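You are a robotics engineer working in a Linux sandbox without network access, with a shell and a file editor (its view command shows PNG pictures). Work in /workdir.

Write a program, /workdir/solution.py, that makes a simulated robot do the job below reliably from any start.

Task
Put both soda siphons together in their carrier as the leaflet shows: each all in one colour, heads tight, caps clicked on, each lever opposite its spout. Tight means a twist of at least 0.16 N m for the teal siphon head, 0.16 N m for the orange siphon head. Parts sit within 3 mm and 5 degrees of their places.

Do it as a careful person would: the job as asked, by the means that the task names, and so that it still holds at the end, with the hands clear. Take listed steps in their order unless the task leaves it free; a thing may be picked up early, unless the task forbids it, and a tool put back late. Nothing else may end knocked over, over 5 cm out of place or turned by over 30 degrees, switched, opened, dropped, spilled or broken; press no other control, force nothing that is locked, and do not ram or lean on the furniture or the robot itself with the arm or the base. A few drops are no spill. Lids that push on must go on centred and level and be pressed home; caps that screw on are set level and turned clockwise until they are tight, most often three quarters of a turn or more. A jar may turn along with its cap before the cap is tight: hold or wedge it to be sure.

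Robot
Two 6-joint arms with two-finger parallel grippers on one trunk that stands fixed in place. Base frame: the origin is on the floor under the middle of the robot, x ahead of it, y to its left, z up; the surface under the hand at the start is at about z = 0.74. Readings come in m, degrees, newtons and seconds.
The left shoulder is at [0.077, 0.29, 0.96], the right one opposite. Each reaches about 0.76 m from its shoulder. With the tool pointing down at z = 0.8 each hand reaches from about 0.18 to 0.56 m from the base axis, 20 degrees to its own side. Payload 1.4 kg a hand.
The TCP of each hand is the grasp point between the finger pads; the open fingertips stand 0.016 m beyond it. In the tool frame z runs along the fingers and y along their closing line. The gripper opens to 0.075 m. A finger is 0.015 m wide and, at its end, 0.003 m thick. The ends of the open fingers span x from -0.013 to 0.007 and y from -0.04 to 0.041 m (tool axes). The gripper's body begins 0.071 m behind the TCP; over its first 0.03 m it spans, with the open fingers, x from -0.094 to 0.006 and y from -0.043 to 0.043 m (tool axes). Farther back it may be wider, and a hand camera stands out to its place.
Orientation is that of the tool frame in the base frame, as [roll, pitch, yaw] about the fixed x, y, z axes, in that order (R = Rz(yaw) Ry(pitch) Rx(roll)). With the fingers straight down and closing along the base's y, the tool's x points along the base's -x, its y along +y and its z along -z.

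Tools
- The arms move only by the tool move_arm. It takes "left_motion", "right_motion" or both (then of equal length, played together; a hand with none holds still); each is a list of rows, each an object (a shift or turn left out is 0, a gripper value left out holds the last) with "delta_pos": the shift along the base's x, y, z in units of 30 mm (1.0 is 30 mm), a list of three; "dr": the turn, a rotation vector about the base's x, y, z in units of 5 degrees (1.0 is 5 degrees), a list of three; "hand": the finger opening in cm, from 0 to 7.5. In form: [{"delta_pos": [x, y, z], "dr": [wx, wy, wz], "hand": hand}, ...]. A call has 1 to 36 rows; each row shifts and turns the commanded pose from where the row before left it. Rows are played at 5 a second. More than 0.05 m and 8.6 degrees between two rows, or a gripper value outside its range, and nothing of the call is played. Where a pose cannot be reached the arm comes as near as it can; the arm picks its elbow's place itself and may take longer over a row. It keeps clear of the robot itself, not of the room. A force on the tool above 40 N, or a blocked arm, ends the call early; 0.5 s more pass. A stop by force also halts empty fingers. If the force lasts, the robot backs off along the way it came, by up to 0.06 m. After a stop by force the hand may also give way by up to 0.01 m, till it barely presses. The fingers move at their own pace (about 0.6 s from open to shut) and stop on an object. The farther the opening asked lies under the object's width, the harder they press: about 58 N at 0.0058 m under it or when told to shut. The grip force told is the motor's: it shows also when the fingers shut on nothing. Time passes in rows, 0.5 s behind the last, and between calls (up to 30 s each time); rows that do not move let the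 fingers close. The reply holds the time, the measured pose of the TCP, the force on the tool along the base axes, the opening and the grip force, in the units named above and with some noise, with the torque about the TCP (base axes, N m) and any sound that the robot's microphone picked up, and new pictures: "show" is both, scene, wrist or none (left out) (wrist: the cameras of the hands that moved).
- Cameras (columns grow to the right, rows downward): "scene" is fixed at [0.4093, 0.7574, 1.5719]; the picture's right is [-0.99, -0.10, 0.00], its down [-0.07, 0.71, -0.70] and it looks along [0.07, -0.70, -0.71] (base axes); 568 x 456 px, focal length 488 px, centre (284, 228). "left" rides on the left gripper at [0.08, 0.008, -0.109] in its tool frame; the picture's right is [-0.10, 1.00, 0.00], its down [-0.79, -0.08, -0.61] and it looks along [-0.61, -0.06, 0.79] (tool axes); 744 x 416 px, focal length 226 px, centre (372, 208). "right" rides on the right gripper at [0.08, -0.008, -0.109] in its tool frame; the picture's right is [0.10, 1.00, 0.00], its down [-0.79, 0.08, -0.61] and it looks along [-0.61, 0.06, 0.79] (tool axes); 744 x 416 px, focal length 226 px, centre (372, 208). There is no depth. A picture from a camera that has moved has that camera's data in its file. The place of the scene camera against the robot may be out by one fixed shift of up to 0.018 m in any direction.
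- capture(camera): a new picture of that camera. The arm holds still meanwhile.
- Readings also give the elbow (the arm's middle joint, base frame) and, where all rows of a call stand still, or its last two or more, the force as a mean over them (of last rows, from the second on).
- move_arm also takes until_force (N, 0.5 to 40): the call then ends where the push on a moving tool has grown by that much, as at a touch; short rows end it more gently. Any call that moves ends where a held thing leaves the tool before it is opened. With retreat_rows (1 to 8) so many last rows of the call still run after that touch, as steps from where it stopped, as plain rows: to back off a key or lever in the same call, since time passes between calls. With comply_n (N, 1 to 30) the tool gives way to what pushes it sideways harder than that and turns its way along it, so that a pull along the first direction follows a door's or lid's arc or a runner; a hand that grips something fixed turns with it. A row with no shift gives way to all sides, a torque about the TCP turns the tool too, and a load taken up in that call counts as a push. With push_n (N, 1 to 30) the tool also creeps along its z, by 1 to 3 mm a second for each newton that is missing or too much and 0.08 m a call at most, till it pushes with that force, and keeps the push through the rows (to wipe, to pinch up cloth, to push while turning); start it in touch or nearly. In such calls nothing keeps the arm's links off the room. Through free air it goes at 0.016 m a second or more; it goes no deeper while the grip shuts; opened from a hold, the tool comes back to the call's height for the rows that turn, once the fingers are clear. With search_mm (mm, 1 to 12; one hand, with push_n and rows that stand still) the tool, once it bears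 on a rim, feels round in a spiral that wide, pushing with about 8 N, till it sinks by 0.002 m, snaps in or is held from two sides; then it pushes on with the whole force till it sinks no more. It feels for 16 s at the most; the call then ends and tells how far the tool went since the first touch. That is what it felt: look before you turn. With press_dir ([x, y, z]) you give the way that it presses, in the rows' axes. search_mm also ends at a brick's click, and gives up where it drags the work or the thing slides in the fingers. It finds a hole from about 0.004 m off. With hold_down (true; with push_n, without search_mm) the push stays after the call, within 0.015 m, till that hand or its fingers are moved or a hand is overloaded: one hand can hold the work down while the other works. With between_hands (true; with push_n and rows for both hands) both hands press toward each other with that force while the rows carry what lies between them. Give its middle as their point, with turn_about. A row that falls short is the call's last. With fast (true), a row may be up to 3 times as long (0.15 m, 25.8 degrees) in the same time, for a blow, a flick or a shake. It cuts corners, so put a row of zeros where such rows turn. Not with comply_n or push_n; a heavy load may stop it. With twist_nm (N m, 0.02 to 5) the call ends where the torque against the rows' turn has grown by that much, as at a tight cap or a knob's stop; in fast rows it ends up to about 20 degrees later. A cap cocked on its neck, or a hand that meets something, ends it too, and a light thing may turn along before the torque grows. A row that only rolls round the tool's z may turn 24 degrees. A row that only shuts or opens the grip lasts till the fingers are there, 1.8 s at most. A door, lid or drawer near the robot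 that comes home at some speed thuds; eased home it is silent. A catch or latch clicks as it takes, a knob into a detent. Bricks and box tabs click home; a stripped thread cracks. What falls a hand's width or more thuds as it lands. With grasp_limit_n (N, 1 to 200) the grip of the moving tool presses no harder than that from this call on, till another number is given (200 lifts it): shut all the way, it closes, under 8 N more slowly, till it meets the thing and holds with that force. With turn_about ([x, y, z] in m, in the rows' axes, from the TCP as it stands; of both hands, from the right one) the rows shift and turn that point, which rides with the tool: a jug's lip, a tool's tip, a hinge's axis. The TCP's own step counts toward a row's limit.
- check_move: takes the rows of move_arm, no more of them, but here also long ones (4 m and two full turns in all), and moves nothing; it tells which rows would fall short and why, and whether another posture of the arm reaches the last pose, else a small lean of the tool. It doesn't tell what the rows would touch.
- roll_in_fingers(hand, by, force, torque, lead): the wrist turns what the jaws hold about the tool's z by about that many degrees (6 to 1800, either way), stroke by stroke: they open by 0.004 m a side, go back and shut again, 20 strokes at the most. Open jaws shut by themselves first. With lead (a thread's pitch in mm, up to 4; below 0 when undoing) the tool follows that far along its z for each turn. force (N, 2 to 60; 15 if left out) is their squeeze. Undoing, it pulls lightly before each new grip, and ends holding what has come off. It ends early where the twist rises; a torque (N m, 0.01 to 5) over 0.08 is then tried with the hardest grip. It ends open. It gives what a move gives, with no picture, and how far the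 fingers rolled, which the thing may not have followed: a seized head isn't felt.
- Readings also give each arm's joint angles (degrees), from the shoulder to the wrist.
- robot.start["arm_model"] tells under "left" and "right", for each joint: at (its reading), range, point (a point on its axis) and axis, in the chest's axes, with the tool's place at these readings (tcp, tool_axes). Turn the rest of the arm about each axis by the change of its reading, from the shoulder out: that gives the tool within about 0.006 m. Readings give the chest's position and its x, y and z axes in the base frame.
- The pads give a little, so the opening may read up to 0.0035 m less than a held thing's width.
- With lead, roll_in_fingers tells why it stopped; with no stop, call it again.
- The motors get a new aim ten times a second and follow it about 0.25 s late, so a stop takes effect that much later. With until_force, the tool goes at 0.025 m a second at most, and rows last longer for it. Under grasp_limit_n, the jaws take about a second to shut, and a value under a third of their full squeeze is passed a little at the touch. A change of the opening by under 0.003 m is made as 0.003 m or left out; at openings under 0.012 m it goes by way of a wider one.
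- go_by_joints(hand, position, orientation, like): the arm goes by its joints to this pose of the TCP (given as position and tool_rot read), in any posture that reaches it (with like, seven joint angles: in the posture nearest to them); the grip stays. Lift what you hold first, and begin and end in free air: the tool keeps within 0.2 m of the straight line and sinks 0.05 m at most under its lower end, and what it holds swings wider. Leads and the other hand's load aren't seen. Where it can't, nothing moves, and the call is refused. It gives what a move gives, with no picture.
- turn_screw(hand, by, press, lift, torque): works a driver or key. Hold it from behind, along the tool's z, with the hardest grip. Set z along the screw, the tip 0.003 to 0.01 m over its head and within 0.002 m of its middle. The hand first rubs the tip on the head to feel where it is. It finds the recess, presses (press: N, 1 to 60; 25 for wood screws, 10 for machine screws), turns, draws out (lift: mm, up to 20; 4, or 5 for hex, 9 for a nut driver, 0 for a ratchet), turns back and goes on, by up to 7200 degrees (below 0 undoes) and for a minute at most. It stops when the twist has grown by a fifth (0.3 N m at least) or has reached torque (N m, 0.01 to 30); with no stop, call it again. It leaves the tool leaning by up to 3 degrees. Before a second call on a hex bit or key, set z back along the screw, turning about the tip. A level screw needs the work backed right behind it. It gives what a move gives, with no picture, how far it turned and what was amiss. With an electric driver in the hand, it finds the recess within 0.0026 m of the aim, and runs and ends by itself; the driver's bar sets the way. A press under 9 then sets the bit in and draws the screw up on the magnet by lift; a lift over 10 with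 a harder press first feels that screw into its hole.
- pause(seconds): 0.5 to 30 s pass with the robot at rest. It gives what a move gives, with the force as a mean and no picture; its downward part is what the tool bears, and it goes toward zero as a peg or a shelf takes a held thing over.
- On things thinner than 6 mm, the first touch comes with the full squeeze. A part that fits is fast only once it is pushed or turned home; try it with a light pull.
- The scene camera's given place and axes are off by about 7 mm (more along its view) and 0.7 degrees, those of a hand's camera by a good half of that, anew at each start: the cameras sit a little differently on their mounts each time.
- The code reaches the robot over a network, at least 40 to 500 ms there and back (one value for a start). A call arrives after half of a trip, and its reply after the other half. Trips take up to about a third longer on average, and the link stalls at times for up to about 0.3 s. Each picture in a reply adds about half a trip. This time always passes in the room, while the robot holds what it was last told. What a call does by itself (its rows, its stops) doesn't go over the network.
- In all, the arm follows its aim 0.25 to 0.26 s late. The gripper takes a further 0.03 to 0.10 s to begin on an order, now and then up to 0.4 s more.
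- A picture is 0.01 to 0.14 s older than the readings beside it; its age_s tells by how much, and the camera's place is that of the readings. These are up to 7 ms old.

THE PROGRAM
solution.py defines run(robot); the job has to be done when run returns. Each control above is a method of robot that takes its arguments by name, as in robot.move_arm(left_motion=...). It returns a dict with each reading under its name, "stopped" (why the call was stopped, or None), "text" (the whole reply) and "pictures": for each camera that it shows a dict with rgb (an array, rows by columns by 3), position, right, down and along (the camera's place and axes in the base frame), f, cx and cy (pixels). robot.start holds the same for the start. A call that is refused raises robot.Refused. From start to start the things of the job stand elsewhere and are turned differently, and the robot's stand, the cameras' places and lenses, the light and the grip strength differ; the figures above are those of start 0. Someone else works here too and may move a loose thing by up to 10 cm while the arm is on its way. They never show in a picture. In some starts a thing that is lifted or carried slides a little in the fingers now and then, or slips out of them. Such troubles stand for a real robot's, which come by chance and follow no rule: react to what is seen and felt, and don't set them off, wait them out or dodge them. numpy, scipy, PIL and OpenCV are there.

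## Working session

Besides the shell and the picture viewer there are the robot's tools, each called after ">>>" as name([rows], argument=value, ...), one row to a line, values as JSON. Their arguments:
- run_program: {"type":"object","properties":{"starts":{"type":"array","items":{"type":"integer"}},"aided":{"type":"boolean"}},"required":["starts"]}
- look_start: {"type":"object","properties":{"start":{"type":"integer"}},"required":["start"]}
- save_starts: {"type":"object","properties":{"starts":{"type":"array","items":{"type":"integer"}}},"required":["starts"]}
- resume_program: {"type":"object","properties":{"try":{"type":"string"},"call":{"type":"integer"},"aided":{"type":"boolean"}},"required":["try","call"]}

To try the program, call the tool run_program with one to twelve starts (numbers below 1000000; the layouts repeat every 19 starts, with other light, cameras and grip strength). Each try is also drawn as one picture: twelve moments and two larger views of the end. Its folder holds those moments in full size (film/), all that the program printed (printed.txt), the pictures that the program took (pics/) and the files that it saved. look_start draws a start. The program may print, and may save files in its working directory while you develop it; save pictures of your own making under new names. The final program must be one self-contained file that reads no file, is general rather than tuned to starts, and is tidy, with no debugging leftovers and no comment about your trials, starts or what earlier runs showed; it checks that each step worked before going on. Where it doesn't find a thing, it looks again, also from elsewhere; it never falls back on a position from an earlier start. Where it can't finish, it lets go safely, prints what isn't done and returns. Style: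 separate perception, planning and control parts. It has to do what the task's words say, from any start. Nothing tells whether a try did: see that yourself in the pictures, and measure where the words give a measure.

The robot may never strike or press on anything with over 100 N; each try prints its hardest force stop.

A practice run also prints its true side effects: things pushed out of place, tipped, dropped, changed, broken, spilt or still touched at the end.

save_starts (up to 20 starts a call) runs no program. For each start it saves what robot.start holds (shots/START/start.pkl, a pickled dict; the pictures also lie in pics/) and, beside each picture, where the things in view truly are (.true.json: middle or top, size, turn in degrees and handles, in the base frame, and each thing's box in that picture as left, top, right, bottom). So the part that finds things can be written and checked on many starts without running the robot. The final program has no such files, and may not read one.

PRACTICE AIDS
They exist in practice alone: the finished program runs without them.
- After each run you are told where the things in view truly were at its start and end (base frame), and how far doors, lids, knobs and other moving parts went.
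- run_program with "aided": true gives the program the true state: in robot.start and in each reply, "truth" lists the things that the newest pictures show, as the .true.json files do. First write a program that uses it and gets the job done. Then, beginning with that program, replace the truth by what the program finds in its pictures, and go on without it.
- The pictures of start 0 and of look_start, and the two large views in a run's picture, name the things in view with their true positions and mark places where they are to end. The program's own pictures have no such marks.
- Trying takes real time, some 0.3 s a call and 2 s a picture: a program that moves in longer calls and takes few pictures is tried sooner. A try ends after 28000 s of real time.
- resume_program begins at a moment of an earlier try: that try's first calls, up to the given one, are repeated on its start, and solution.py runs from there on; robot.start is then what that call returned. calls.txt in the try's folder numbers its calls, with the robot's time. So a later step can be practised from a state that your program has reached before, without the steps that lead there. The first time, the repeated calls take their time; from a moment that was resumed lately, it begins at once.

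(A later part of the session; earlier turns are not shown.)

```bash
cd /workdir && cat src/plan.py
```

```text
# ======================================================================================
# Planning: free space
# ======================================================================================

PARKED = np.array([0, -20, 105, 55, 0, 0]) * DEG


def balls(points, radius):
    return np.column_stack([points, np.full(len(points), radius)])


# The arm as balls (middle, radius); parts far from the fingertips are given some room to spare.
LINK_BALLS = [(joint, balls(np.linspace(a, b, 2 + int(norm(np.subtract(b, a)) / 35)) * MM, (radius + 8) * MM))
              for joint, a, b, radius in RODS]
BODY_BALLS = np.vstack([balls(thin_out(np.minimum(PALM.skin, (9, 9, -0.071)), 0.018), 9 * MM), balls(thin_out(CAMERA_BODY.skin, 0.009), 3 * MM)])
FINGER_SKIN = FINGERS[1].skin
FINGER_BALLS = np.vstack([balls(thin_out(FINGER_SKIN[FINGER_SKIN[:, 2] > -0.015], 0.004), 0),
                          balls(thin_out(FINGER_SKIN[FINGER_SKIN[:, 2] <= -0.015], 0.012), 3 * MM)])


def hand_balls(gap):
    """The hand's balls at one gap of its fingers, or at each of many."""
    finger = FINGER_BALLS + np.multiply.outer(gap, [(0, 0.5, 0, 0)])
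    return np.concatenate([np.broadcast_to(BODY_BALLS, np.shape(gap) + BODY_BALLS.shape), finger, finger * (1, -1, 1, 1)], -2)


def room_distance(points):
    """The distance to the table and the robot's own stand."""
    x, y, z = np.moveaxis(points, -1, 0)
    stand = np.max([x - 0.17, abs(y) - 0.45, z - 0.885], 0)
    return np.min([z - TABLE, stand, np.hypot(x + 0.07, y) - 0.06], 0)


def obstacles_for(world, hand, but=()):
    """The wall and the things that a hand doesn't carry, as (shape, pose, margin)."""
    return [(WALL, shift(y=world.table_edge), 0)] + [(thing.shape, thing.T, 0.01 if thing is world.leaflet else 0)
                                                     for thing in world.known() if thing not in but and not thing.rides_on(hand)]


def clearance(hand, readings, gap, obstacles, load=None):
    """How far the arm and its load keep from everything at each of these readings, up to 4 cm."""
    frames, groups = hand.frames(readings), [*LINK_BALLS, (6, hand_balls(gap))]
    if load is not None:
        groups.append((6, balls(carry(inverse(hand.T) @ load.T, thin_out(load.shape.skin, 0.008)), 0)))
    points = np.hstack([carry(frames[:, joint], own[..., :3]) for joint, own in groups])
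    radii = np.hstack([own[..., 3] + np.zeros((len(frames), 1)) for _, own in groups])
    gaps = np.minimum(room_distance(points) - radii, 0.04)
    for shape, T, margin in obstacles:
        offsets = points - carry(T, shape.middle)
        near = np.einsum('...i,...i', offsets, offsets) < (shape.radius + margin + radii + gaps) ** 2
        if near.any():
            gaps[near] = np.minimum(gaps[near], shape.distance(carry(inverse(T), points[near])) - radii[near] - margin)
    return gaps.min(1)


def ramp(room, ample):
    """A cost that is 0 where there is ample room, and 1 where there is none."""
    return np.maximum(1 - room / ample, 0) ** 2


def strain(readings, margin=3 * DEG):
    """How awkward postures are; infinite out of reach."""
    room = np.nan_to_num(np.minimum(readings - JOINT_LOW, JOINT_HIGH - readings), nan=0.0)
    cost = (2 * ramp(room, 25 * DEG) + 8 * ramp(room, 9 * DEG)).sum(-1) + (readings[..., 4] / (80 * DEG)) ** 2 + 9 * ramp(room[..., 4], 33 * DEG)
    return np.where(room.min(-1) > margin, cost, np.inf)


def span(a, b):
    """About how far the hand travels between two postures."""
    return norm((b - a) * (0.55, 0.55, 0.45, 0.27, 0.22, 0.12), axis=-1)


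def find_route(world, hand, goal, gap):
    """Postures that lead from the present one to the goal by free straight lines, or None."""
    obstacles, load = obstacles_for(world, hand) + world.other(hand).bodies(), world.load_of(hand)
    ends = np.array([hand.reading, goal])
    at_ends = clearance(hand, ends, gap, obstacles, load)
    if clearance(hand, ends[1:], gap, world.other(hand).bodies())[0] < 0:
        return None

    def free(a, b, ample):
        path = np.linspace(a, b, 2 + int(span(a, b) / 0.012))
        need = np.minimum((at_ends[:, None] - 2 * MM + 8 * ample * span(ends[:, None], path)).min(0), ample)
        return (clearance(hand, path, gap, obstacles, load) >= need).all()

    tools = hand.frames(ends)[:, 6]
    inward = unit((hand.foot.T[:3, 3] - tools[:, :3, 3]) * (1, 1, 0))
    nodes = np.vstack([ends, *(hand.readings_for(pose(back * inward + up * UP) @ tools)
                               for up in (0.04, 0.1, 0.18) for back in (0, 0.08, 0.18)),
                       *(ends - (0, lift * DEG, 0, 0, 0, 0) for lift in (12, 30))])
    chance, centres = np.random.default_rng(0), np.vstack([ends, (ends.mean(0) + PARKED) / 2])
    for extra, ample in ((0, 0.025), (25, 0.025), (10, 0.012)):
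        nodes = np.vstack([nodes, chance.normal(np.repeat(centres, extra, 0), 18 * DEG)])
        nodes = np.vstack([ends, nodes[2:][np.isfinite(strain(nodes[2:]))]])
        lengths, checked = span(nodes[:, None], nodes) + 0.05, set()
        while True:
            distances, before = dijkstra(lengths, indices=1, return_predecessors=True)
            if np.isinf(distances[0]):
                break
            chain = [0]
            while chain[-1] != 1:
                chain.append(before[chain[-1]])
            blocked = next((pair for pair in zip(chain, chain[1:])
                            if pair not in checked and (checked.add(pair) or not free(*nodes[list(pair)], ample))), None)
            if blocked is None:
                return nodes[chain[1:]]
            lengths[blocked] = lengths[blocked[::-1]] = np.inf
    return None


def parking_posture(world, hand):
    """A posture drawn back from the work, and turned outward as far as the wall leaves room."""
    postures = PARKED + np.outer(np.arange(30, -6, -5) * DEG * np.sign(FEET[hand.side][1]), np.eye(6)[0])
    return postures[np.argmax(np.minimum(clearance(hand, postures, 0.075, obstacles_for(world, hand)), 0.022))]


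def find_viewpoint(world, hand, points, across=None, also_clear=(), through=(), nearest=0.19, least_drop=0.0, chance=None):
    """A posture from which the hand's camera has the points in plain sight, best square to the direction `across`.

    With `chance`, a random generator, it isn't always the same one.
    """
    target, mount = points.mean(0), inverse(hand.T) @ hand.camera.T
    bearing, drop, distance, aside = np.array(list(itertools.product(
        np.arange(-120, 121, 12) * DEG, np.array([15, 27, 40, 55, 70]) * DEG, nearest * np.array([1, 1.25, 1.6, 2.1]),
        np.array([-30, 0, 30]) * DEG))).T
    sights = np.column_stack([np.cos(bearing) * np.cos(drop), np.sin(bearing) * np.cos(drop), -np.sin(drop)])
    tools = tool_pose(target - distance[:, None] * sights, bearing + aside, 75 * DEG - drop) @ pose(-mount[:3, 3])
    readings = hand.readings_for(tools)
    costs = strain(readings) / 2 + 2 * distance / nearest + span(hand.reading, readings) + abs(aside) / 2 + drop
    costs += 12 * np.maximum(least_drop - drop, 0) + (0 if chance is None else chance.normal(0, 0.7, len(costs)))
    if across is not None:
        costs += 6 * (sights @ across) ** 2
    bodies, opaque = (obstacles_for(world, hand, but) + world.other(hand).bodies() for but in ((), through))
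    for k in np.argsort(costs)[:min(300, np.isfinite(costs).sum())]:
        eye = (tools[k] @ mount)[:3, 3]
        hidden = np.any([shape.hides(carry(inverse(T), points), carry(inverse(T), eye), margin) for shape, T, margin in opaque], 0)
        if hidden.mean() < 0.3 and clearance(hand, readings[[k]], hand.gap, bodies + list(also_clear))[0] > 0.02:
            return readings[k]
    return None


# ======================================================================================
# Planning: grasps, and places to take hold anew
# ======================================================================================

# Bands to grip, the better one first: the heights that the fingers keep between, the width, and
# the z on the pads at which the part's axis passes (all in mm).
BANDS = {'bottle': [(118, 137, 31.6, 3)], 'seal': [(7.5, 15, 27, 10)], 'tube': [(131, 142, 18, 9), (95, 126, 8, 12)],
         'head': [(38, 47, 33.2, 9), (6, 29, 41.4, 6)], 'pin': [(21, 32, 15.6, 10)], 'cap': [(4, 22, 33.6, 6)]}
SPINS, LEANS = np.arange(0, 360, 15) * DEG, np.arange(-180, 180, 7.5) * DEG
OPENING, PINCH_OPENING, PINCH_RISE = 0.016, 0.011, 0.04


@functools.cache
def grasps_of(kind):
    """The ways to hold a kind of part: the tool's poses in the part's frame, the widths and what each costs."""
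    shape, grasps = part_shape(kind, ''), []
    tip = np.array([(FINGER_NEAR, 0, 16), (-4.4, 0, 16), (-9.7, 0, 12), (-16, 0, 3)]) * MM
    for (rank, band), lean in itertools.product(enumerate(BANDS[kind]), LEANS):
        low, high, width, depth = np.multiply(band, MM)
        G = tool_pose((0, 0, 0), 0, lean) @ shift(MM, 0, -depth)
        heights = carry(G, tip)[:, 2]
        G = shift(z=low - heights.min() if abs(lean) < 91 * DEG else high - heights.max()) @ G
        axis = np.outer(np.arange(low, high, MM / 2), UP)
        touch = (FINGERS[1].distance(carry(inverse(G), axis) + (0, MM, 0)) < 0).sum() * MM / 2
        spun = turn('z', SPINS[:1 if kind in ROUND else None]) @ G
        hand = np.vstack([hand_balls(width + 0.004), hand_balls(width + OPENING)[len(BODY_BALLS):]])
        gaps = (shape.distance(carry(spun, hand[:, :3])) - hand[:, 3]).min(1)
        metal = np.min([solid.distance(carry(spun, hand[:, :3])).min(1) for solid in shape.solids[1:]] + [np.ones(len(spun))], 0)
        if touch > 3.5 * MM:
            costs = 0.5 * rank + 3 * MM / touch + ramp(metal, 0.008)
            grasps += [(T, width, cost) for T, gap, cost in zip(spun, gaps, costs) if gap > 1.2 * MM]
    return [np.array(column) for column in zip(*grasps)]


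@functools.cache
def surface_of(kind):
    """Spots that lie close together all over a kind of part, and the normals there."""
    shape = part_shape(kind, '')
    cell = min(shape.radius / 15, 2.5 * MM)
    grid = np.stack(np.meshgrid(*map(np.arange, shape.skin.min(0) - cell, shape.skin.max(0) + cell, [cell] * 3)), -1).reshape(-1, 3)
    spots = grid[abs(shape.distance(grid) - cell / 2) < cell / 2]
    normals = unit(np.column_stack([shape.distance(spots + step) - shape.distance(spots - step) for step in np.eye(3) * MM]))
    return spots - normals * shape.distance(spots)[:, None], normals


def pinches(part, tools, spare):
    """Where fingers meet a part if they shut from these poses and are so much bigger: both spots, and how squarely they are opposite."""
    spots, normals = surface_of(part.kind)
    x, y, z = np.moveaxis(carry(inverse(tools) @ part.T, spots), -1, 0) / MM
    far_edge = np.interp(z, *np.array(FINGER)[::-1, :2].T)
    on_pad = np.max([x - FINGER_NEAR, far_edge - x, z - FINGER[0][0]], 0) < spare / MM
    reaches = np.where(on_pad, [y, -y], -99)
    weights = np.exp(np.maximum(reaches - reaches.max(2, keepdims=True), -9) / 0.3)
    ends, outward = weights @ spots / weights.sum(2, keepdims=True), unit(weights @ normals)
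    return carry(part.T, ends[0]), carry(part.T, ends[1]), (unit(ends - ends[::-1]) * outward).sum(2).min(0)


def free_spots(world, part):
    """Places on the table, within easy reach, with room for a part and a hand around it."""
    spots = np.array(list(itertools.product(np.arange(0.3, 0.53, 0.025), np.arange(max(-0.5, world.table_edge + 0.12), 0.45, 0.025),
                                             [TABLE + 0.01])))
    room = np.min([thing.shape.distance(carry(inverse(thing.T), spots)) for thing in world.known() if thing is not part], 0)
    chosen = []
    for k in np.argsort(-np.minimum(room, 0.12) + 0.01 * abs(spots[:, 1])):
        if room[k] > part.shape.radius / 2 + 0.035 and all(norm(spots[k] - other) > 0.07 for other in chosen):
            chosen.append(spots[k])
    return chosen[:12]


def table_poses(world, part):
    """For each free spot and way to rest there, the poses of the part that look alike."""
    rests = []
    for lean, spins in RESTS[part.kind]:
        if lean == 0 or part.kind in ('head', 'tube') or part.upset and part.T[2, 2] < math.cos(lean * DEG) + 0.5:
            yaws = SPINS[:1] if lean == 0 and part.kind in ROUND else SPINS[::2]
            rests += [turn('z', yaw) @ resting(part.shape, lean, spin) for spin in spins or [0] for yaw in yaws]
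    return [shift(*spot[:2]) @ rest @ alike(part) for spot in free_spots(world, part) for rest in rests]


def alike(part):
    return turn('z', SPINS[:None if part.kind in ROUND else 1])


def in_the_way(world, hand, part):
    """What a hand has to keep clear of when it takes a part or puts it down, with the other arm drawn back."""
    other = world.other(hand)
    return obstacles_for(world, hand, [part]) + [(shape, T, margin + 0.02) for shape, T, margin in other.bodies(parking_posture(world, other))]


class Leg:
    """One hand at one place of a part: the part's pose, the tool's pose on it, and the width there."""

    def __init__(self, hand, place, grasp, width, rise, at_goal=False, makeshift=False):
        self.hand, self.place, self.grasp, self.width, self.rise = hand, place, grasp, width, rise
        self.at_goal, self.makeshift = at_goal, makeshift
        self.gap = width + (PINCH_OPENING if makeshift else OPENING)

    @property
    def tool(self):
        return self.place @ self.grasp

    def crowding(self, part, obstacles, least=2 * MM):
        """A cost for how near the hand comes to things on its way down and up, and its fingers to spouts and levers."""
        readings = self.hand.readings_for(shift(z=np.linspace(0.004, self.rise, 5)) @ self.tool)
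        obstacles = [*obstacles, (part.shape, self.place, -MM if self.makeshift else -3 * MM)]
        room = min(clearance(self.hand, readings, self.gap, obstacles))
        metal = [carry(T, solid.skin) for shape, T, _ in obstacles for solid in shape.solids
                 if solid.colour == 'steel' and norm(T[:3, 3] - self.tool[:3, 3]) < 0.16]
        if metal and room > least:
            tools = shift(z=np.arange(0, self.rise, 3 * MM)) @ self.tool
            room = min(room, *(finger.distance(carry(inverse(tools @ shift(y=sign * self.gap / 2)), np.vstack(metal))).min() - MM
                               for sign, finger in FINGERS.items()))
        return 3 * ramp(room, 0.008) if room > least else math.inf


def awkwardness(hand, tools, rises, margin=3 * DEG):
    """The mean strain at tool poses and so high above them."""
    costs = strain(hand.readings_for(tools), margin)
    near = np.isfinite(costs)
    costs[near] += strain(hand.readings_for(shift(z=np.broadcast_to(rises, len(tools))[near]) @ tools[near]), margin)
    return costs / 2


def rate_pinches(hand, part, tools, obstacles):
    """Centres makeshift grasps on the part; gives them with their widths and costs. Those that won't do cost much, so they can be bettered."""
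    (a, b, square), deep_square = pinches(part, tools, MM), pinches(part, tools, -2 * MM)[2]
    middles, closing = (a + b) / 2, tools[:, :3, 1]
    tools = tools @ shift(y=((middles - tools[:, :3, 3]) * closing).sum(1))
    widths = ((a - b) * closing).sum(1)
    gaps, squares = widths + PINCH_OPENING, np.array([square, deep_square, widths / (norm(a - b, axis=1) + 1e-6)])
    costs = (4 * (1 - squares) + 40 * np.maximum(0.87 - squares, 0)).sum(0) + (norm(middles - part.middle, axis=1) + widths) / part.shape.radius
    rooms = [clearance(hand, np.nan_to_num(hand.readings_for(shift(z=2 * MM) @ tools)), gaps, obstacles)]
    for height in (0.003, 0.01, 0.02):
        fingers = carry(inverse(part.T) @ shift(z=height) @ tools, hand_balls(gaps)[:, len(BODY_BALLS):, :3])
        rooms.append(part.shape.distance(fingers).min(1) + 2 * MM)
    costs += sum(3 * ramp(room, 0.008) + 2 * np.maximum(0.004 - room, 0) / MM for room in rooms) + 4 * (gaps / 0.07) ** 6
    return tools, widths, costs + 2 * closing[:, 2] ** 2 + awkwardness(hand, tools, PINCH_RISE)


def makeshift_leg(world, part, also_clear=()):
    """A way to pinch a part that lies too awkwardly for a proper grasp, or None. The best of many chance tries are varied in rounds."""
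    chance, options, pad = np.random.default_rng(0), [], shift(MM, 0, -0.011)
    spots = carry(part.T, surface_of(part.kind)[0])
    for hand in world.hands.values():
        obstacles = [*in_the_way(world, hand, part), *also_clear]
        bearings, tilts, rolls = chance.uniform((-70, 0, -120), (70, 90, 120), (40000, 3)).T * DEG
        tools = tool_pose(chance.choice(spots, len(tilts)), heading(part.middle - hand.foot.T[:3, 3]) + bearings, tilts, rolls) @ pad
        for kept in (80, 50, 40, 30, 20, 10, 10, 10):
            above = carry(tools, BODY_BALLS[::4, :3])[..., 2].min(1) > TABLE
            tools = tools[above & np.isfinite(awkwardness(hand, tools, PINCH_RISE))][:2400]
            if not len(tools):
                break
            rated = (rate_pinches(hand, part, own, obstacles) for own in np.array_split(tools, 1 + len(tools) // 100))
            tools, widths, costs = map(np.concatenate, zip(*rated))
            best = np.argsort(costs)[:kept]
            legs = [Leg(hand, part.T, inverse(part.T) @ tools[k], widths[k], PINCH_RISE, makeshift=True) for k in best[:3]]
            options += [(cost + leg.crowding(part, obstacles), leg) for cost, leg in zip(costs[best], legs)]
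            changes = chance.normal(0, six(1.5 * MM, 3 * DEG), (15, len(best), 6)) * np.linspace(0, 1.5, 15)[:, None, None]
            tools = np.tile(tools[best], (15, 1, 1)) @ inverse(pad) @ displacement(changes.reshape(-1, 6)) @ pad
    cost, leg = min(options, key=lambda option: option[0], default=(math.inf, None))
    return leg if cost < 20 else None


class Transfer:
    """The ways to bring a part from where it is (station 0) to its goal (station 1), perhaps by stations on the table."""
    REGRASP = 4.0

    def __init__(self, world, part, goals, rises, tables=(), also_clear=()):
        self.part, self.hands = part, list(world.hands.values())
        self.obstacles = {hand: [*in_the_way(world, hand, part), *also_clear] for hand in self.hands}
        self.grasps, self.widths, grasp_costs = grasps_of(part.kind)
        self.held = None
        if part.parent in self.hands:
            self.grasps = np.concatenate([self.grasps, [inverse(part.T) @ part.parent.T]])
            self.widths, grasp_costs = np.append(self.widths, part.parent.gap), np.append(grasp_costs, 0)
            self.held = 2 * (len(self.grasps) - 1) + self.hands.index(part.parent)
        stations = [(part.T @ alike(part))[:None if self.held is None else 0], goals, *tables]
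        self.places, self.stations = np.concatenate(stations), np.repeat(range(len(stations)), [len(own) for own in stations])
        self.rises = np.append(rises, np.full(len(tables), 0.045))[self.stations]

        ups = self.places[:, 2, :3]
        slant, pitch = ups @ self.grasps[:, :3, 1].T, ups @ self.grasps[:, :3, 2].T
        camera_low = self.places[:, 2, 3:] + ups @ carry(self.grasps, (0.09, 0, -0.102)).T
        level = (abs(slant) < np.where(abs(ups[:, 2:]) < 0.5, 0.75, 0.2)) | (np.arange(len(self.grasps)) >= len(grasps_of(part.kind)[0]))
        place, grasp = np.nonzero(level & (pitch < 0.1) & (camera_low > TABLE + 0.005))
        costs = grasp_costs[grasp] / 2 + 5 * slant[place, grasp] ** 2 + 0.4 * (1 + pitch[place, grasp])
        strains = np.vstack([np.column_stack([
            awkwardness(hand, self.places[p] @ self.grasps[g], self.rises[p], (4 if self.held is None else 2) * DEG) for hand in self.hands])
            for p, g in np.array_split(np.array([place, grasp]), 1 + len(place) // 20000, axis=1)])
        costs = costs[:, None] + strains * np.where(self.stations[place, None] == 1, 1.3, 0.8)
        edge, side = np.nonzero(np.isfinite(costs))
        self.place, self.hold, self.cost = place[edge], 2 * grasp[edge] + side, costs[edge, side]
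        self.station, self.checked = self.stations[self.place], np.zeros(len(edge), bool)

    def leg(self, edge):
        place, (grasp, side) = self.place[edge], divmod(self.hold[edge], 2)
        return Leg(self.hands[side], self.places[place], self.grasps[grasp], self.widths[grasp], self.rises[place], self.station[edge] == 1)

    def check(self, edge):
        leg = self.leg(edge)
        self.cost[edge] += leg.crowding(self.part, self.obstacles[leg.hand], 0 if self.hold[edge] == self.held else 2 * MM)
        self.checked[edge] = True

    def easiest_take(self):
        """The easiest way to get hold of the part where it is, or None."""
        edges = np.nonzero(self.station == 0)[0]
        while np.isfinite(self.cost[edges]).any():
            edge = edges[self.cost[edges].argmin()]
            if self.checked[edge]:
                return self.leg(edge)
            self.check(edge)
        return None

    def best_leg(self):
        """What to do next on the cheapest way: where to take the part, or where to put it if it is held."""
        while True:
            left = np.full(self.stations.max() + 2, np.inf)
            left[1] = 0
            for _ in range(4):
                putting, onward = self.cost + left[self.station], np.full(2 * len(self.grasps), np.inf)
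                np.minimum.at(onward, self.hold, putting)
                taking = np.where(self.hold == self.held, np.inf, self.cost + onward[self.hold] + self.REGRASP)
                np.minimum.at(left, self.station, taking)
            chain, options = [], np.nonzero(self.station == 0 if self.held is None else self.hold == self.held)[0]
            holding = self.held is not None
            while not (chain and self.station[chain[-1]] == 1):
                totals = (self.cost + left[self.station] if holding else taking)[options]
                if not np.isfinite(totals).any() or len(chain) > 10:
                    return None
                chain.append(options[totals.argmin()])
                if not self.checked[chain[-1]]:
                    ranked = options[np.argsort(totals)[:np.isfinite(totals).sum()]]
                    for edge in ranked[~self.checked[ranked]][:6]:
                        self.check(edge)
                    break
                options = np.nonzero(self.station == self.station[chain[-1]] if holding else self.hold == self.hold[chain[-1]])[0]
                holding = not holding
            else:
                self.chain, self.total = chain, sum(self.cost[chain])
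                return self.leg(chain[0])


def any_take(world, part, also_clear=()):
    """A way to get hold of a part on the table, a proper one if there is one; or None."""
    return (Transfer(world, part, part.T[None], (0.045, 0.045), also_clear=also_clear).easiest_take()
            or makeshift_leg(world, part, also_clear))


def next_leg(world, part, goals, rises):
    """The next leg of a part's way; straight to the goal unless that is too awkward."""
    direct = Transfer(world, part, goals, rises)
    if direct.held is None and direct.easiest_take() is None:
        return None
    leg = direct.best_leg()
    if leg is not None and direct.total < Transfer.REGRASP + 2:
        return leg
    return Transfer(world, part, goals, rises, table_poses(world, part)).best_leg()


# ======================================================================================
# Planning: turning a head on its bottle
# ======================================================================================

class Sweep:
    """A hand that grips a head from the side, just above its spout, and swings about its axis between two bearings."""
    LEAN, LOWEST, OPEN = 75 * DEG, 0.041, 0.047

    def __init__(self, head, hand, first=0.0, last=0.0):
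        self.head, self.hand, self.first, self.last = head, hand, first, last

    def tool(self, bearing, lift=0.0):
        grasp = tool_pose((0, 0, 0), 0, self.LEAN) @ shift(MM, 0, -0.009)
        height = self.LOWEST + lift - carry(grasp, (FINGER_NEAR * MM, 0, 0.016))[2]
        return pose(self.head.T[:3, 3]) @ turn('z', bearing) @ shift(z=height) @ grasp

    def bearing(self):
        return heading(self.hand.T[:2, 2])


def find_sweep(world, head):
    """The widest easy swing that either hand can make about a head, or None."""
    bearings, options = np.arange(110, -111, -5) * DEG, []
    for hand in world.hands.values():
        sweep = Sweep(head, hand)
        readings = hand.readings_for(sweep.tool(bearings, -0.004))
        costs = np.maximum(strain(readings), strain(hand.readings_for(sweep.tool(bearings, 0.035))))
        reached = np.isfinite(costs)
        if reached.any():
            room = clearance(hand, readings[reached], Sweep.OPEN, obstacles_for(world, hand, [head]))
            costs[reached] += np.where(room > 0.012, 0, np.inf)
        for first, steps in itertools.product(range(len(bearings)), range(6, 25)):
            if first + steps < len(bearings):
                worst = costs[first:first + steps + 1].max()
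                options.append((steps / 24 - 0.2 * worst - 1.5 * max(worst - 0.8, 0), hand, bearings[first], bearings[first + steps]))
    worth, *sweep = max(options, key=lambda option: option[0])
    return Sweep(head, *sweep) if np.isfinite(worth) else None
```

```bash
cd /workdir && cat src/find.py src/parts.py
```

```text
# ======================================================================================
# Perception: finding things
# ======================================================================================

TABLE_X, TABLE_WIDTH = (0.17, 0.95), 1.33
HIGHLIGHT = cv2.getStructuringElement(cv2.MORPH_ELLIPSE, (27, 27))  # gaps in a glossy thing's colour, at the scale of matching


class Finder:
    """Looks for things on the table in some views, wherever nothing else is known to be."""
    CLEAR_SPIN = 25

    def __init__(self, world, views):
        self.world, self.views = world, views
        for view in views:
            view.T = view.camera.T

    def uncovered(self, view, thing):
        """255 where the picture shows neither the robot nor another known thing."""
        cover = view.robot_cover.copy()
        for other in self.world.things:
            if other.rides_on(thing) and other.colour not in GREYS:
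                cover[view.masks[other.colour] > 127] = 255
            elif other in self.world.known() and other not in (thing, self.world.leaflet):
                view.paint(cover, other.shape.solids, other.T)
        return 255 - cv2.dilate(cover, np.ones((3, 3), np.uint8))

    @staticmethod
    def match(view, free, thing, T, slack):
        """Slides the silhouette up to `slack` pixels over its colour: the best score, the share in view, the slide."""
        pixels, depths = view.project(carry(T, thing.shape.skin[::7]))
        if not view.shows(pixels, depths).any() or depths.min() < 0.03:
            return 0.0, 0.0, np.zeros(2)
        extent = np.ptp(pixels, axis=0)
        scale = min(3.0, 44 / extent.max())
        corner, size = pixels.min(0) - 6 / scale, (extent * scale).astype(int) + 13
        inside = np.zeros(size[::-1], np.uint8)
        view.paint(inside, [s for s in thing.shape.solids if s.colour == thing.colour], T, corner, scale, 1)
        ring = cv2.dilate(inside, np.ones((7, 7), np.uint8)) - inside
        pad = int(slack * scale) + 1
        warp = np.column_stack([np.eye(2) * scale, (0.5 - corner) * scale - 0.5 + pad])
        mask, free = (cv2.warpAffine(image, warp, tuple(size + 2 * pad)) / np.float32(255) for image in (view.patches(thing.colour), free))
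        if thing.colour not in GREYS:
            mask = (mask + cv2.morphologyEx(mask, cv2.MORPH_CLOSE, HIGHLIGHT) * 3) / 4
        seen = cv2.matchTemplate(free, inside.astype(np.float32), cv2.TM_CCORR)
        scores = cv2.matchTemplate(mask * free, (2.0 * inside - 0.8 * ring).astype(np.float32), cv2.TM_CCORR) - seen
        best, area = np.unravel_index(scores.argmax(), scores.shape), max(1, inside.sum())
        weight = min(1.0, math.sqrt(area) / scale / 20)
        return weight * scores[best] / area, weight * seen[best] / area, (np.array(best[::-1]) - pad) / scale

    def possible(self, view, point):
        leaflet = self.world.leaflet
        back = inverse(leaflet.T)
        return (TABLE_X[0] < point[0] < TABLE_X[1] and -0.06 < point[1] - self.world.table_edge < TABLE_WIDTH
                and not (leaflet.found and leaflet.shape.hides(carry(back, [point]), carry(back, view.T[:3, 3]))[0]))

    def guesses(self, view, free, thing, near):
        """For each patch of the thing's colour and each way to rest, the poses that fit the patch best."""
        patches = cv2.morphologyEx((view.patches(thing.colour) & free > 127).astype(np.uint8), cv2.MORPH_CLOSE, np.ones((3, 3), np.uint8))
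        _, _, stats, middles = cv2.connectedComponentsWithStats(patches)
        for (_, _, width, height, area), pixel in zip(stats[1:], middles[1:]):
            for lean, spins in RESTS[thing.kind][:None if thing.upset else 1]:
                rest = resting(thing.shape, lean, spins[0] if spins else 0)
                spot = view.at_height(pixel, carry(rest, thing.shape.middle)[2])
                span = np.ptp(thing.shape.solids[0].skin, axis=0).mean() * view.f / view.project(spot)[1]
                if area < max(8, 0.1 * span ** 2) or not self.possible(view, spot) or near and norm(spot[:2] - near[0][:2]) > near[1]:
                    continue
                trials = []
                for yaw in range(0, 360, 4 if thing.kind == 'tube' else 15) if spins else range(0, 180, 6) if thing.kind in ('carrier', 'stand') else [0]:
                    T = shift(*spot[:2]) @ turn('z', yaw * DEG) @ rest
                    score, _, slide = self.match(view, free, thing, T, max(width, height, span) / 2)
                    trials.append((score, pose(view.at_height(pixel + slide, spot[2]) - spot) @ T))
                trials.sort(key=lambda trial: -trial[0])
                yield from (T for score, T in trials[:4] if score > 0.03)

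    def agreement(self, frees, thing, T):
        """How well all the views bear out a pose, from -1 to 1."""
        results = [self.match(view, free, thing, T, 1.5 + 2 * MM * view.f / norm(T[:3, 3] - view.T[:3, 3]))
                   for view, free in zip(self.views, frees)]
        return sum(result[0] for result in results) / (0.3 + sum(result[1] for result in results))

    def candidates(self, thing, near):
        """Poses on the table that differ in place or in how the axis points, the best supported first: each with its agreement and its view."""
        frees = [self.uncovered(view, thing) for view in self.views]
        guesses = [(T, self.agreement(frees, thing, T), view) for view, free in zip(self.views, frees) for T in self.guesses(view, free, thing, near)]
        chosen = []
        for guess in sorted(guesses, key=lambda guess: -guess[1]):
            if all(angle_between(guess[0][:3, 2], T[:3, 2]) > 12 * DEG or norm((guess[0] - T)[:2, 3]) > 0.015 for T, _, _ in chosen):
                chosen.append(guess)
        return [guess for guess in chosen[:16] if guess[1] > 0.6 * chosen[0][1]]

    def place(self, thing, T, view):
        spread = six((6 * MM, 6 * MM, 0), (0, 0, 8 * DEG)) + (abs(T[2, 2]) < 0.5) * six(0.2 * MM, 2 * DEG)
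        thing.reset(T, spread, Thing.SLIDES, camera=view.camera)

    def trial(self, thing, T, view):
        """The share of the thing's edges that the views show once it is fitted from this pose."""
        belief, edges = self.world.belief, np.array([0.0, 10.0])
        x, P = belief.x.copy(), belief.P.copy()
        self.place(thing, T, view)
        views = sorted(self.views, key=lambda other: norm(T[:3, 3] - other.T[:3, 3]) / other.f)[:4]
        for other in views:
            self.world.fit(other, [thing])
        for other in views:
            for sighting in self.world.fit(other, [thing]).values():
                edges += sighting.outline.spacing * np.array([np.sum(sighting.clear / (1 + (sighting.misses / 0.7) ** 2)), len(sighting.outline)])
        belief.x, belief.P, thing.found = x, P, False
        for other in views:
            other.T = other.camera.T
        return edges[0] / edges[1]

    def find(self, thing, near=None):
        """Puts a thing where the views show it. If they only hint at a place, that is returned; `near` is a point and a radius."""
        thing.found = False
        candidates = self.candidates(thing, near)
        good = [(self.with_spin(thing, T), view) for T, agreement, view in candidates if agreement > (0.15 if thing.kind == 'pin' else 0.25)]
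        if good:
            small = thing.upset or thing.shape.radius < 0.06
            self.place(thing, *(max(good, key=lambda guess: self.trial(thing, *guess)) if small and len(good) > 1 else good[0]))
        return [carry(T, thing.shape.middle) for T, agreement, _ in candidates[:not good] if agreement > 0.05]

    def spin_scores(self, thing, T, spins):
        """How well each of these turns about its own axis puts the spout or lever on edges in the pictures."""
        metal, body = Shape(thing.shape.solids[1:]), Shape(thing.shape.solids[:1])
        others = [(other.shape, other.T, 0) for other in self.world.known() if other is not thing]
        scores = np.zeros(len(spins))
        for view in self.views:
            outlines = [Outline(view, metal, T @ turn('z', spin), 50) for spin in spins]
            drop_hidden(view, outlines, [(body, T, 0), *others, *view.robot_bodies])
            for k, outline in enumerate(outlines):
                outline.keep(outline.rim)
                if len(outline):
                    sharp = outline.contrast(view, np.arange(-4, 4.1, 0.5))[:, 5:-5].max(1)
                    grey = outline.material(view, np.array([-2.0]))[:, 0]
                    scores[k] += outline.spacing * (np.minimum(sharp / 12, 1) * (0.3 + 0.7 * grey) - 0.5).sum()
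        return scores

    def spin_error(self, thing):
        """By how much a head or cap is turned about its own axis from where it is believed to be, and whether that shows clearly."""
        spins = np.arange(-180, 180, 6) * DEG
        rough = spins[np.argmax(self.spin_scores(thing, thing.T, spins) + self.CLEAR_SPIN * (abs(spins) < 7 * DEG) - abs(spins))]
        spins = rough + np.arange(-8, 9) * DEG
        scores = self.spin_scores(thing, thing.T, spins)
        return np.average(spins, weights=np.exp((scores - scores.max()) / 3)), scores.max() > self.CLEAR_SPIN

    def with_spin(self, thing, T):
        """Completes a pose that was found by colour alone; of two ways round, a fixture keeps the nearer."""
        if thing.kind in ('carrier', 'stand'):
            return T @ turn('z', math.pi * (T[:3, 0] @ thing.T[:3, 0] < 0))
        if thing.kind in ROUND:
            return T
        spins = np.arange(0, 360, 8) * DEG
        if abs(T[2, 2]) < 0.5:
            lean = angle_between(T[:3, 2], UP) / DEG
            spins = np.array(min(RESTS[thing.kind], key=lambda rest: abs(rest[0] - lean))[1]) * DEG
            T = T @ turn('z', math.pi - heading(T[2, :2] * [1, -1]))
        return T @ turn('z', spins[self.spin_scores(thing, T, spins).argmax()])

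    def leaflet_pose(self):
        """The pose at which the leaflet's rim has light paper inside and something darker outside."""
        width, height, lean = LEAFLET
        t = np.linspace(0.03, 0.97, 10)[:, None]
        corners = np.array([(0, -width / 2, 0), (0, -width / 2, height), (0, width / 2, height), (0, width / 2, 0)]) * MM
        sides = list(zip(corners, np.roll(corners, -1, 0)))
        rim = np.vstack([a + t * (b - a) for a, b in sides])
        outward = np.repeat([unit(np.cross(b - a, (-1, 0, 0))) for a, b in sides], len(t), 0)
        best, spans = np.array([0.75, 0, 0]), np.array([0.2, 0.5, 40 * DEG])
        for step in (0.02, 0.008, 0.003):
            trials = best + np.array(list(itertools.product(*(np.arange(-s, s + 1e-6, d) for s, d in zip(spans, np.array([1, 1, 4]) * step)))))
            poses = shift(trials[:, 0], trials[:, 1], TABLE) @ turn('z', trials[:, 2]) @ turn('y', lean * DEG)
            scores = np.zeros(len(trials))
            for view in self.views:
                light = cv2.GaussianBlur(view.light, (0, 0), 1.5)
                (inner, depths), (outer, _) = (view.project(carry(poses, rim + sign * step * outward)) for sign in (-0.7, 0.7))
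                clear = view.shows(inner, depths) & view.shows(outer, depths) & (sample(view.robot_cover, outer) == 0)
                inner, outer = sample(light, inner), sample(light, outer)
                scores += (clear * (inner > 110) * (np.clip((inner - outer) / 35, -1, 1) - 0.3)).sum(1) - 0.3 * (clear * (inner <= 110)).sum(1)
            best, spans = trials[scores.argmax()], np.array([2, 2, 8]) * step
        return shift(best[0], best[1], TABLE) @ turn('z', best[2])

    def table_edge(self):
        """The y at which the light table gives way to the dark wall, or None if that isn't in view."""
        ys, xs = np.arange(-0.95, -0.4, 0.004), np.arange(0.26, 0.85, 0.02)
        scores = np.zeros(len(ys))
        for view in self.views:
            strips = np.stack(np.broadcast_arrays(xs, np.append(ys + 0.015, ys - 0.015)[:, None], TABLE), -1)
            pixels, depths = view.project(strips)
            clear = np.logical_and(*np.split(view.shows(pixels, depths) & (sample(view.robot_cover, pixels) == 0), 2))
            inner, outer = np.split(sample(view.rgb, pixels).mean(-1), 2)
            scores += (clear * np.clip((inner - outer) / (inner + 1), -0.4, 0.4)).sum(1) / (0.2 + abs(view.T[1, 3] + 0.6))
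        return ys[scores.argmax()] if scores.max() > 3 else None
# ======================================================================================
# Models: the parts and the robot
# ======================================================================================

POCKET_Y, POCKET_FLOOR, STAND_HOLE, STAND_FLOOR = 0.062, 0.012, 0.032, 0.008
PROFILES = {
    'bottle': [(0, 0), (35.2, 0), (37.9, 3), (37.9, 78), (37, 87), (34, 95), (28.5, 102), (20.7, 108), (15.8, 114), (15.8, 138),
               (14.7, 139), (14.7, 153.6), (14, 155), (9.2, 155), (9.2, 10), (0, 10)],
    'seal': [(4.5, 0), (7.5, 0), (8.7, 2), (8.7, 7), (13.5, 7), (13.5, 15), (5.8, 15), (4.5, 13.5)],
    'tube': [(0, 0), (4, 0), (4, 130), (9, 130), (9, 142), (0, 142)],
    'head': [(15.4, 0), (20.6, 0), (20.6, 30.9), (17.7, 35.5), (16.6, 37.8), (16.6, 46.3), (12.6, 46.3), (12.6, 55.8), (6.5, 55.8),
             (6.5, 37), (15.4, 37)],
    'pin': [(0, 0), (5.2, 0), (5.8, 1.1), (5.8, 21.4), (7.8, 21.4), (7.8, 30.9), (7.4, 32), (0, 32)],
    'cap': [(13, 0), (16.8, 0), (16.8, 22.2), (11.9, 27.1), (0, 27.1), (0, 23), (13, 23)],
}
SPOUT = [(17, 0, 32.8), (30.7, 0, 32.8), (44.5, 0, 25.6), (47.3, 0, 15.7)]
LEVER = [(-13, 20.1), (-30.7, 21.1), (-45.5, 12.5)]
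LEAFLET = (420, 297, 27)
# How a part can rest on the table, the usual way first: its lean from upright, and the turns about its own axis that go with it.
RESTS = {'carrier': [(0, None)], 'stand': [(0, None)], 'bottle': [(0, None), (90, [0])], 'seal': [(0, None), (180, None), (90, [0])],
         'tube': [(87.8, [0])], 'head': [(90, [75, -75]), (107, [69, -69]), (0, None)], 'pin': [(0, None), (180, None), (85, [0])],
         'cap': [(0, None), (180, None), (90, [105, -105])]}
ROUND = ('bottle', 'seal', 'tube', 'pin')
WEIGHTS = {'bottle': 1.0, 'seal': 0, 'tube': 0, 'head': 0.4, 'pin': 0.2, 'cap': 0.1}


def part_shape(kind, colour):
    """A part stands on z = 0; a head's spout points along x, and a cap's lever the other way."""
    if kind == 'carrier':
        pockets = [Lathe(colour, [(0, 12), (39.4, 12), (39.4, 45), (0, 45)], shift(y=y)) for y in (POCKET_Y, -POCKET_Y)]
        return Shape([box(colour, (-55, 55), (-122, 122), (0, 45))], pockets)
    if kind == 'stand':
        return Shape([box(colour, (-55, 55), (-35, 35), (0, 8)), box(colour, (-55, 55), (-20, 20), (8, 58))])
    if kind == 'leaflet':
        w, h, lean = LEAFLET
        return Shape([box(colour, (0, 4), (-w / 2, w / 2), (0, h), turn('y', lean * DEG))])
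    solids = [Lathe(colour, PROFILES[kind])]
    if kind == 'head':
        solids += [rod('steel', a, b, 3.1) for a, b in zip(SPOUT, SPOUT[1:])]
    if kind == 'cap':
        solids += [Hull('steel', [(x, y, z + t) for x, z in ends for y in (-5, 5) for t in (0, 3)]) for ends in zip(LEVER, LEVER[1:])]
    return Shape(solids)


def resting(shape, lean, spin=0.0):
    """The pose of a shape that rests on the table, with the middle of its axis over the origin."""
    T = turn('y', lean * DEG) @ turn('z', spin * DEG) @ shift(z=-shape.middle[2])
    return shift(z=TABLE - carry(T, shape.solids[0].skin)[:, 2].min()) @ T


# Cuts through a finger: z, the far edge's x, and the thickness at the near and the far edge.
FINGER = [(16, -4.4, 2.2, 2.2), (12, -9.7, 3, 3), (-11, -27, 7.05, 4), (-27, -40, 13.7, 7), (-40, -57, 19, 12), (-51, -82, 23.5, 18)]
FINGER_NEAR = 6.2


def finger_shape(sign):
    cuts = [[(x, sign * y, z) for x, thick in ((FINGER_NEAR, near), (far_x, far)) for y in (0, thick)] for z, far_x, near, far in FINGER]
    return Shape([Hull('black', a + b) for a, b in zip(cuts, cuts[1:])] + [box('black', (-88, 6), (0, sign * 23.5), (-68, -51))])


FINGERS = {sign: finger_shape(sign) for sign in (1, -1)}
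PALM = Shape([box('black', (-94, 6), (-46, 46), (-101, -62)), rod('black', (-44, 0, -200), (-44, 0, -101), 32)])
CAMERA_BODY = Shape([box('black', (-12, 12), (-15, 15), (-31, 0), shift(0.08, 0, -0.109) @ turn('y', -37.7 * DEG)),
                     rod('black', (-20, 0, -135), (88, 0, -125), 9)])
WALL = Shape([box('paint', (-400, 1200), (-200, -20), (600, 1600))])
# The arm's links as rods: the joint that carries one, its ends and its radius.
RODS = [(1, (0, 0, 20), (0, 0, 300), 48), (2, (-25, 0, 58), (245, 0, 60), 40), (3, (0, 0, -100), (0, 0, 30), 40),
        (3, (0, 0, -74), (85, 0, -74), 34)]
LINKS = [(joint, Shape([rod('black', a, b, radius)])) for joint, a, b, radius in RODS]
```

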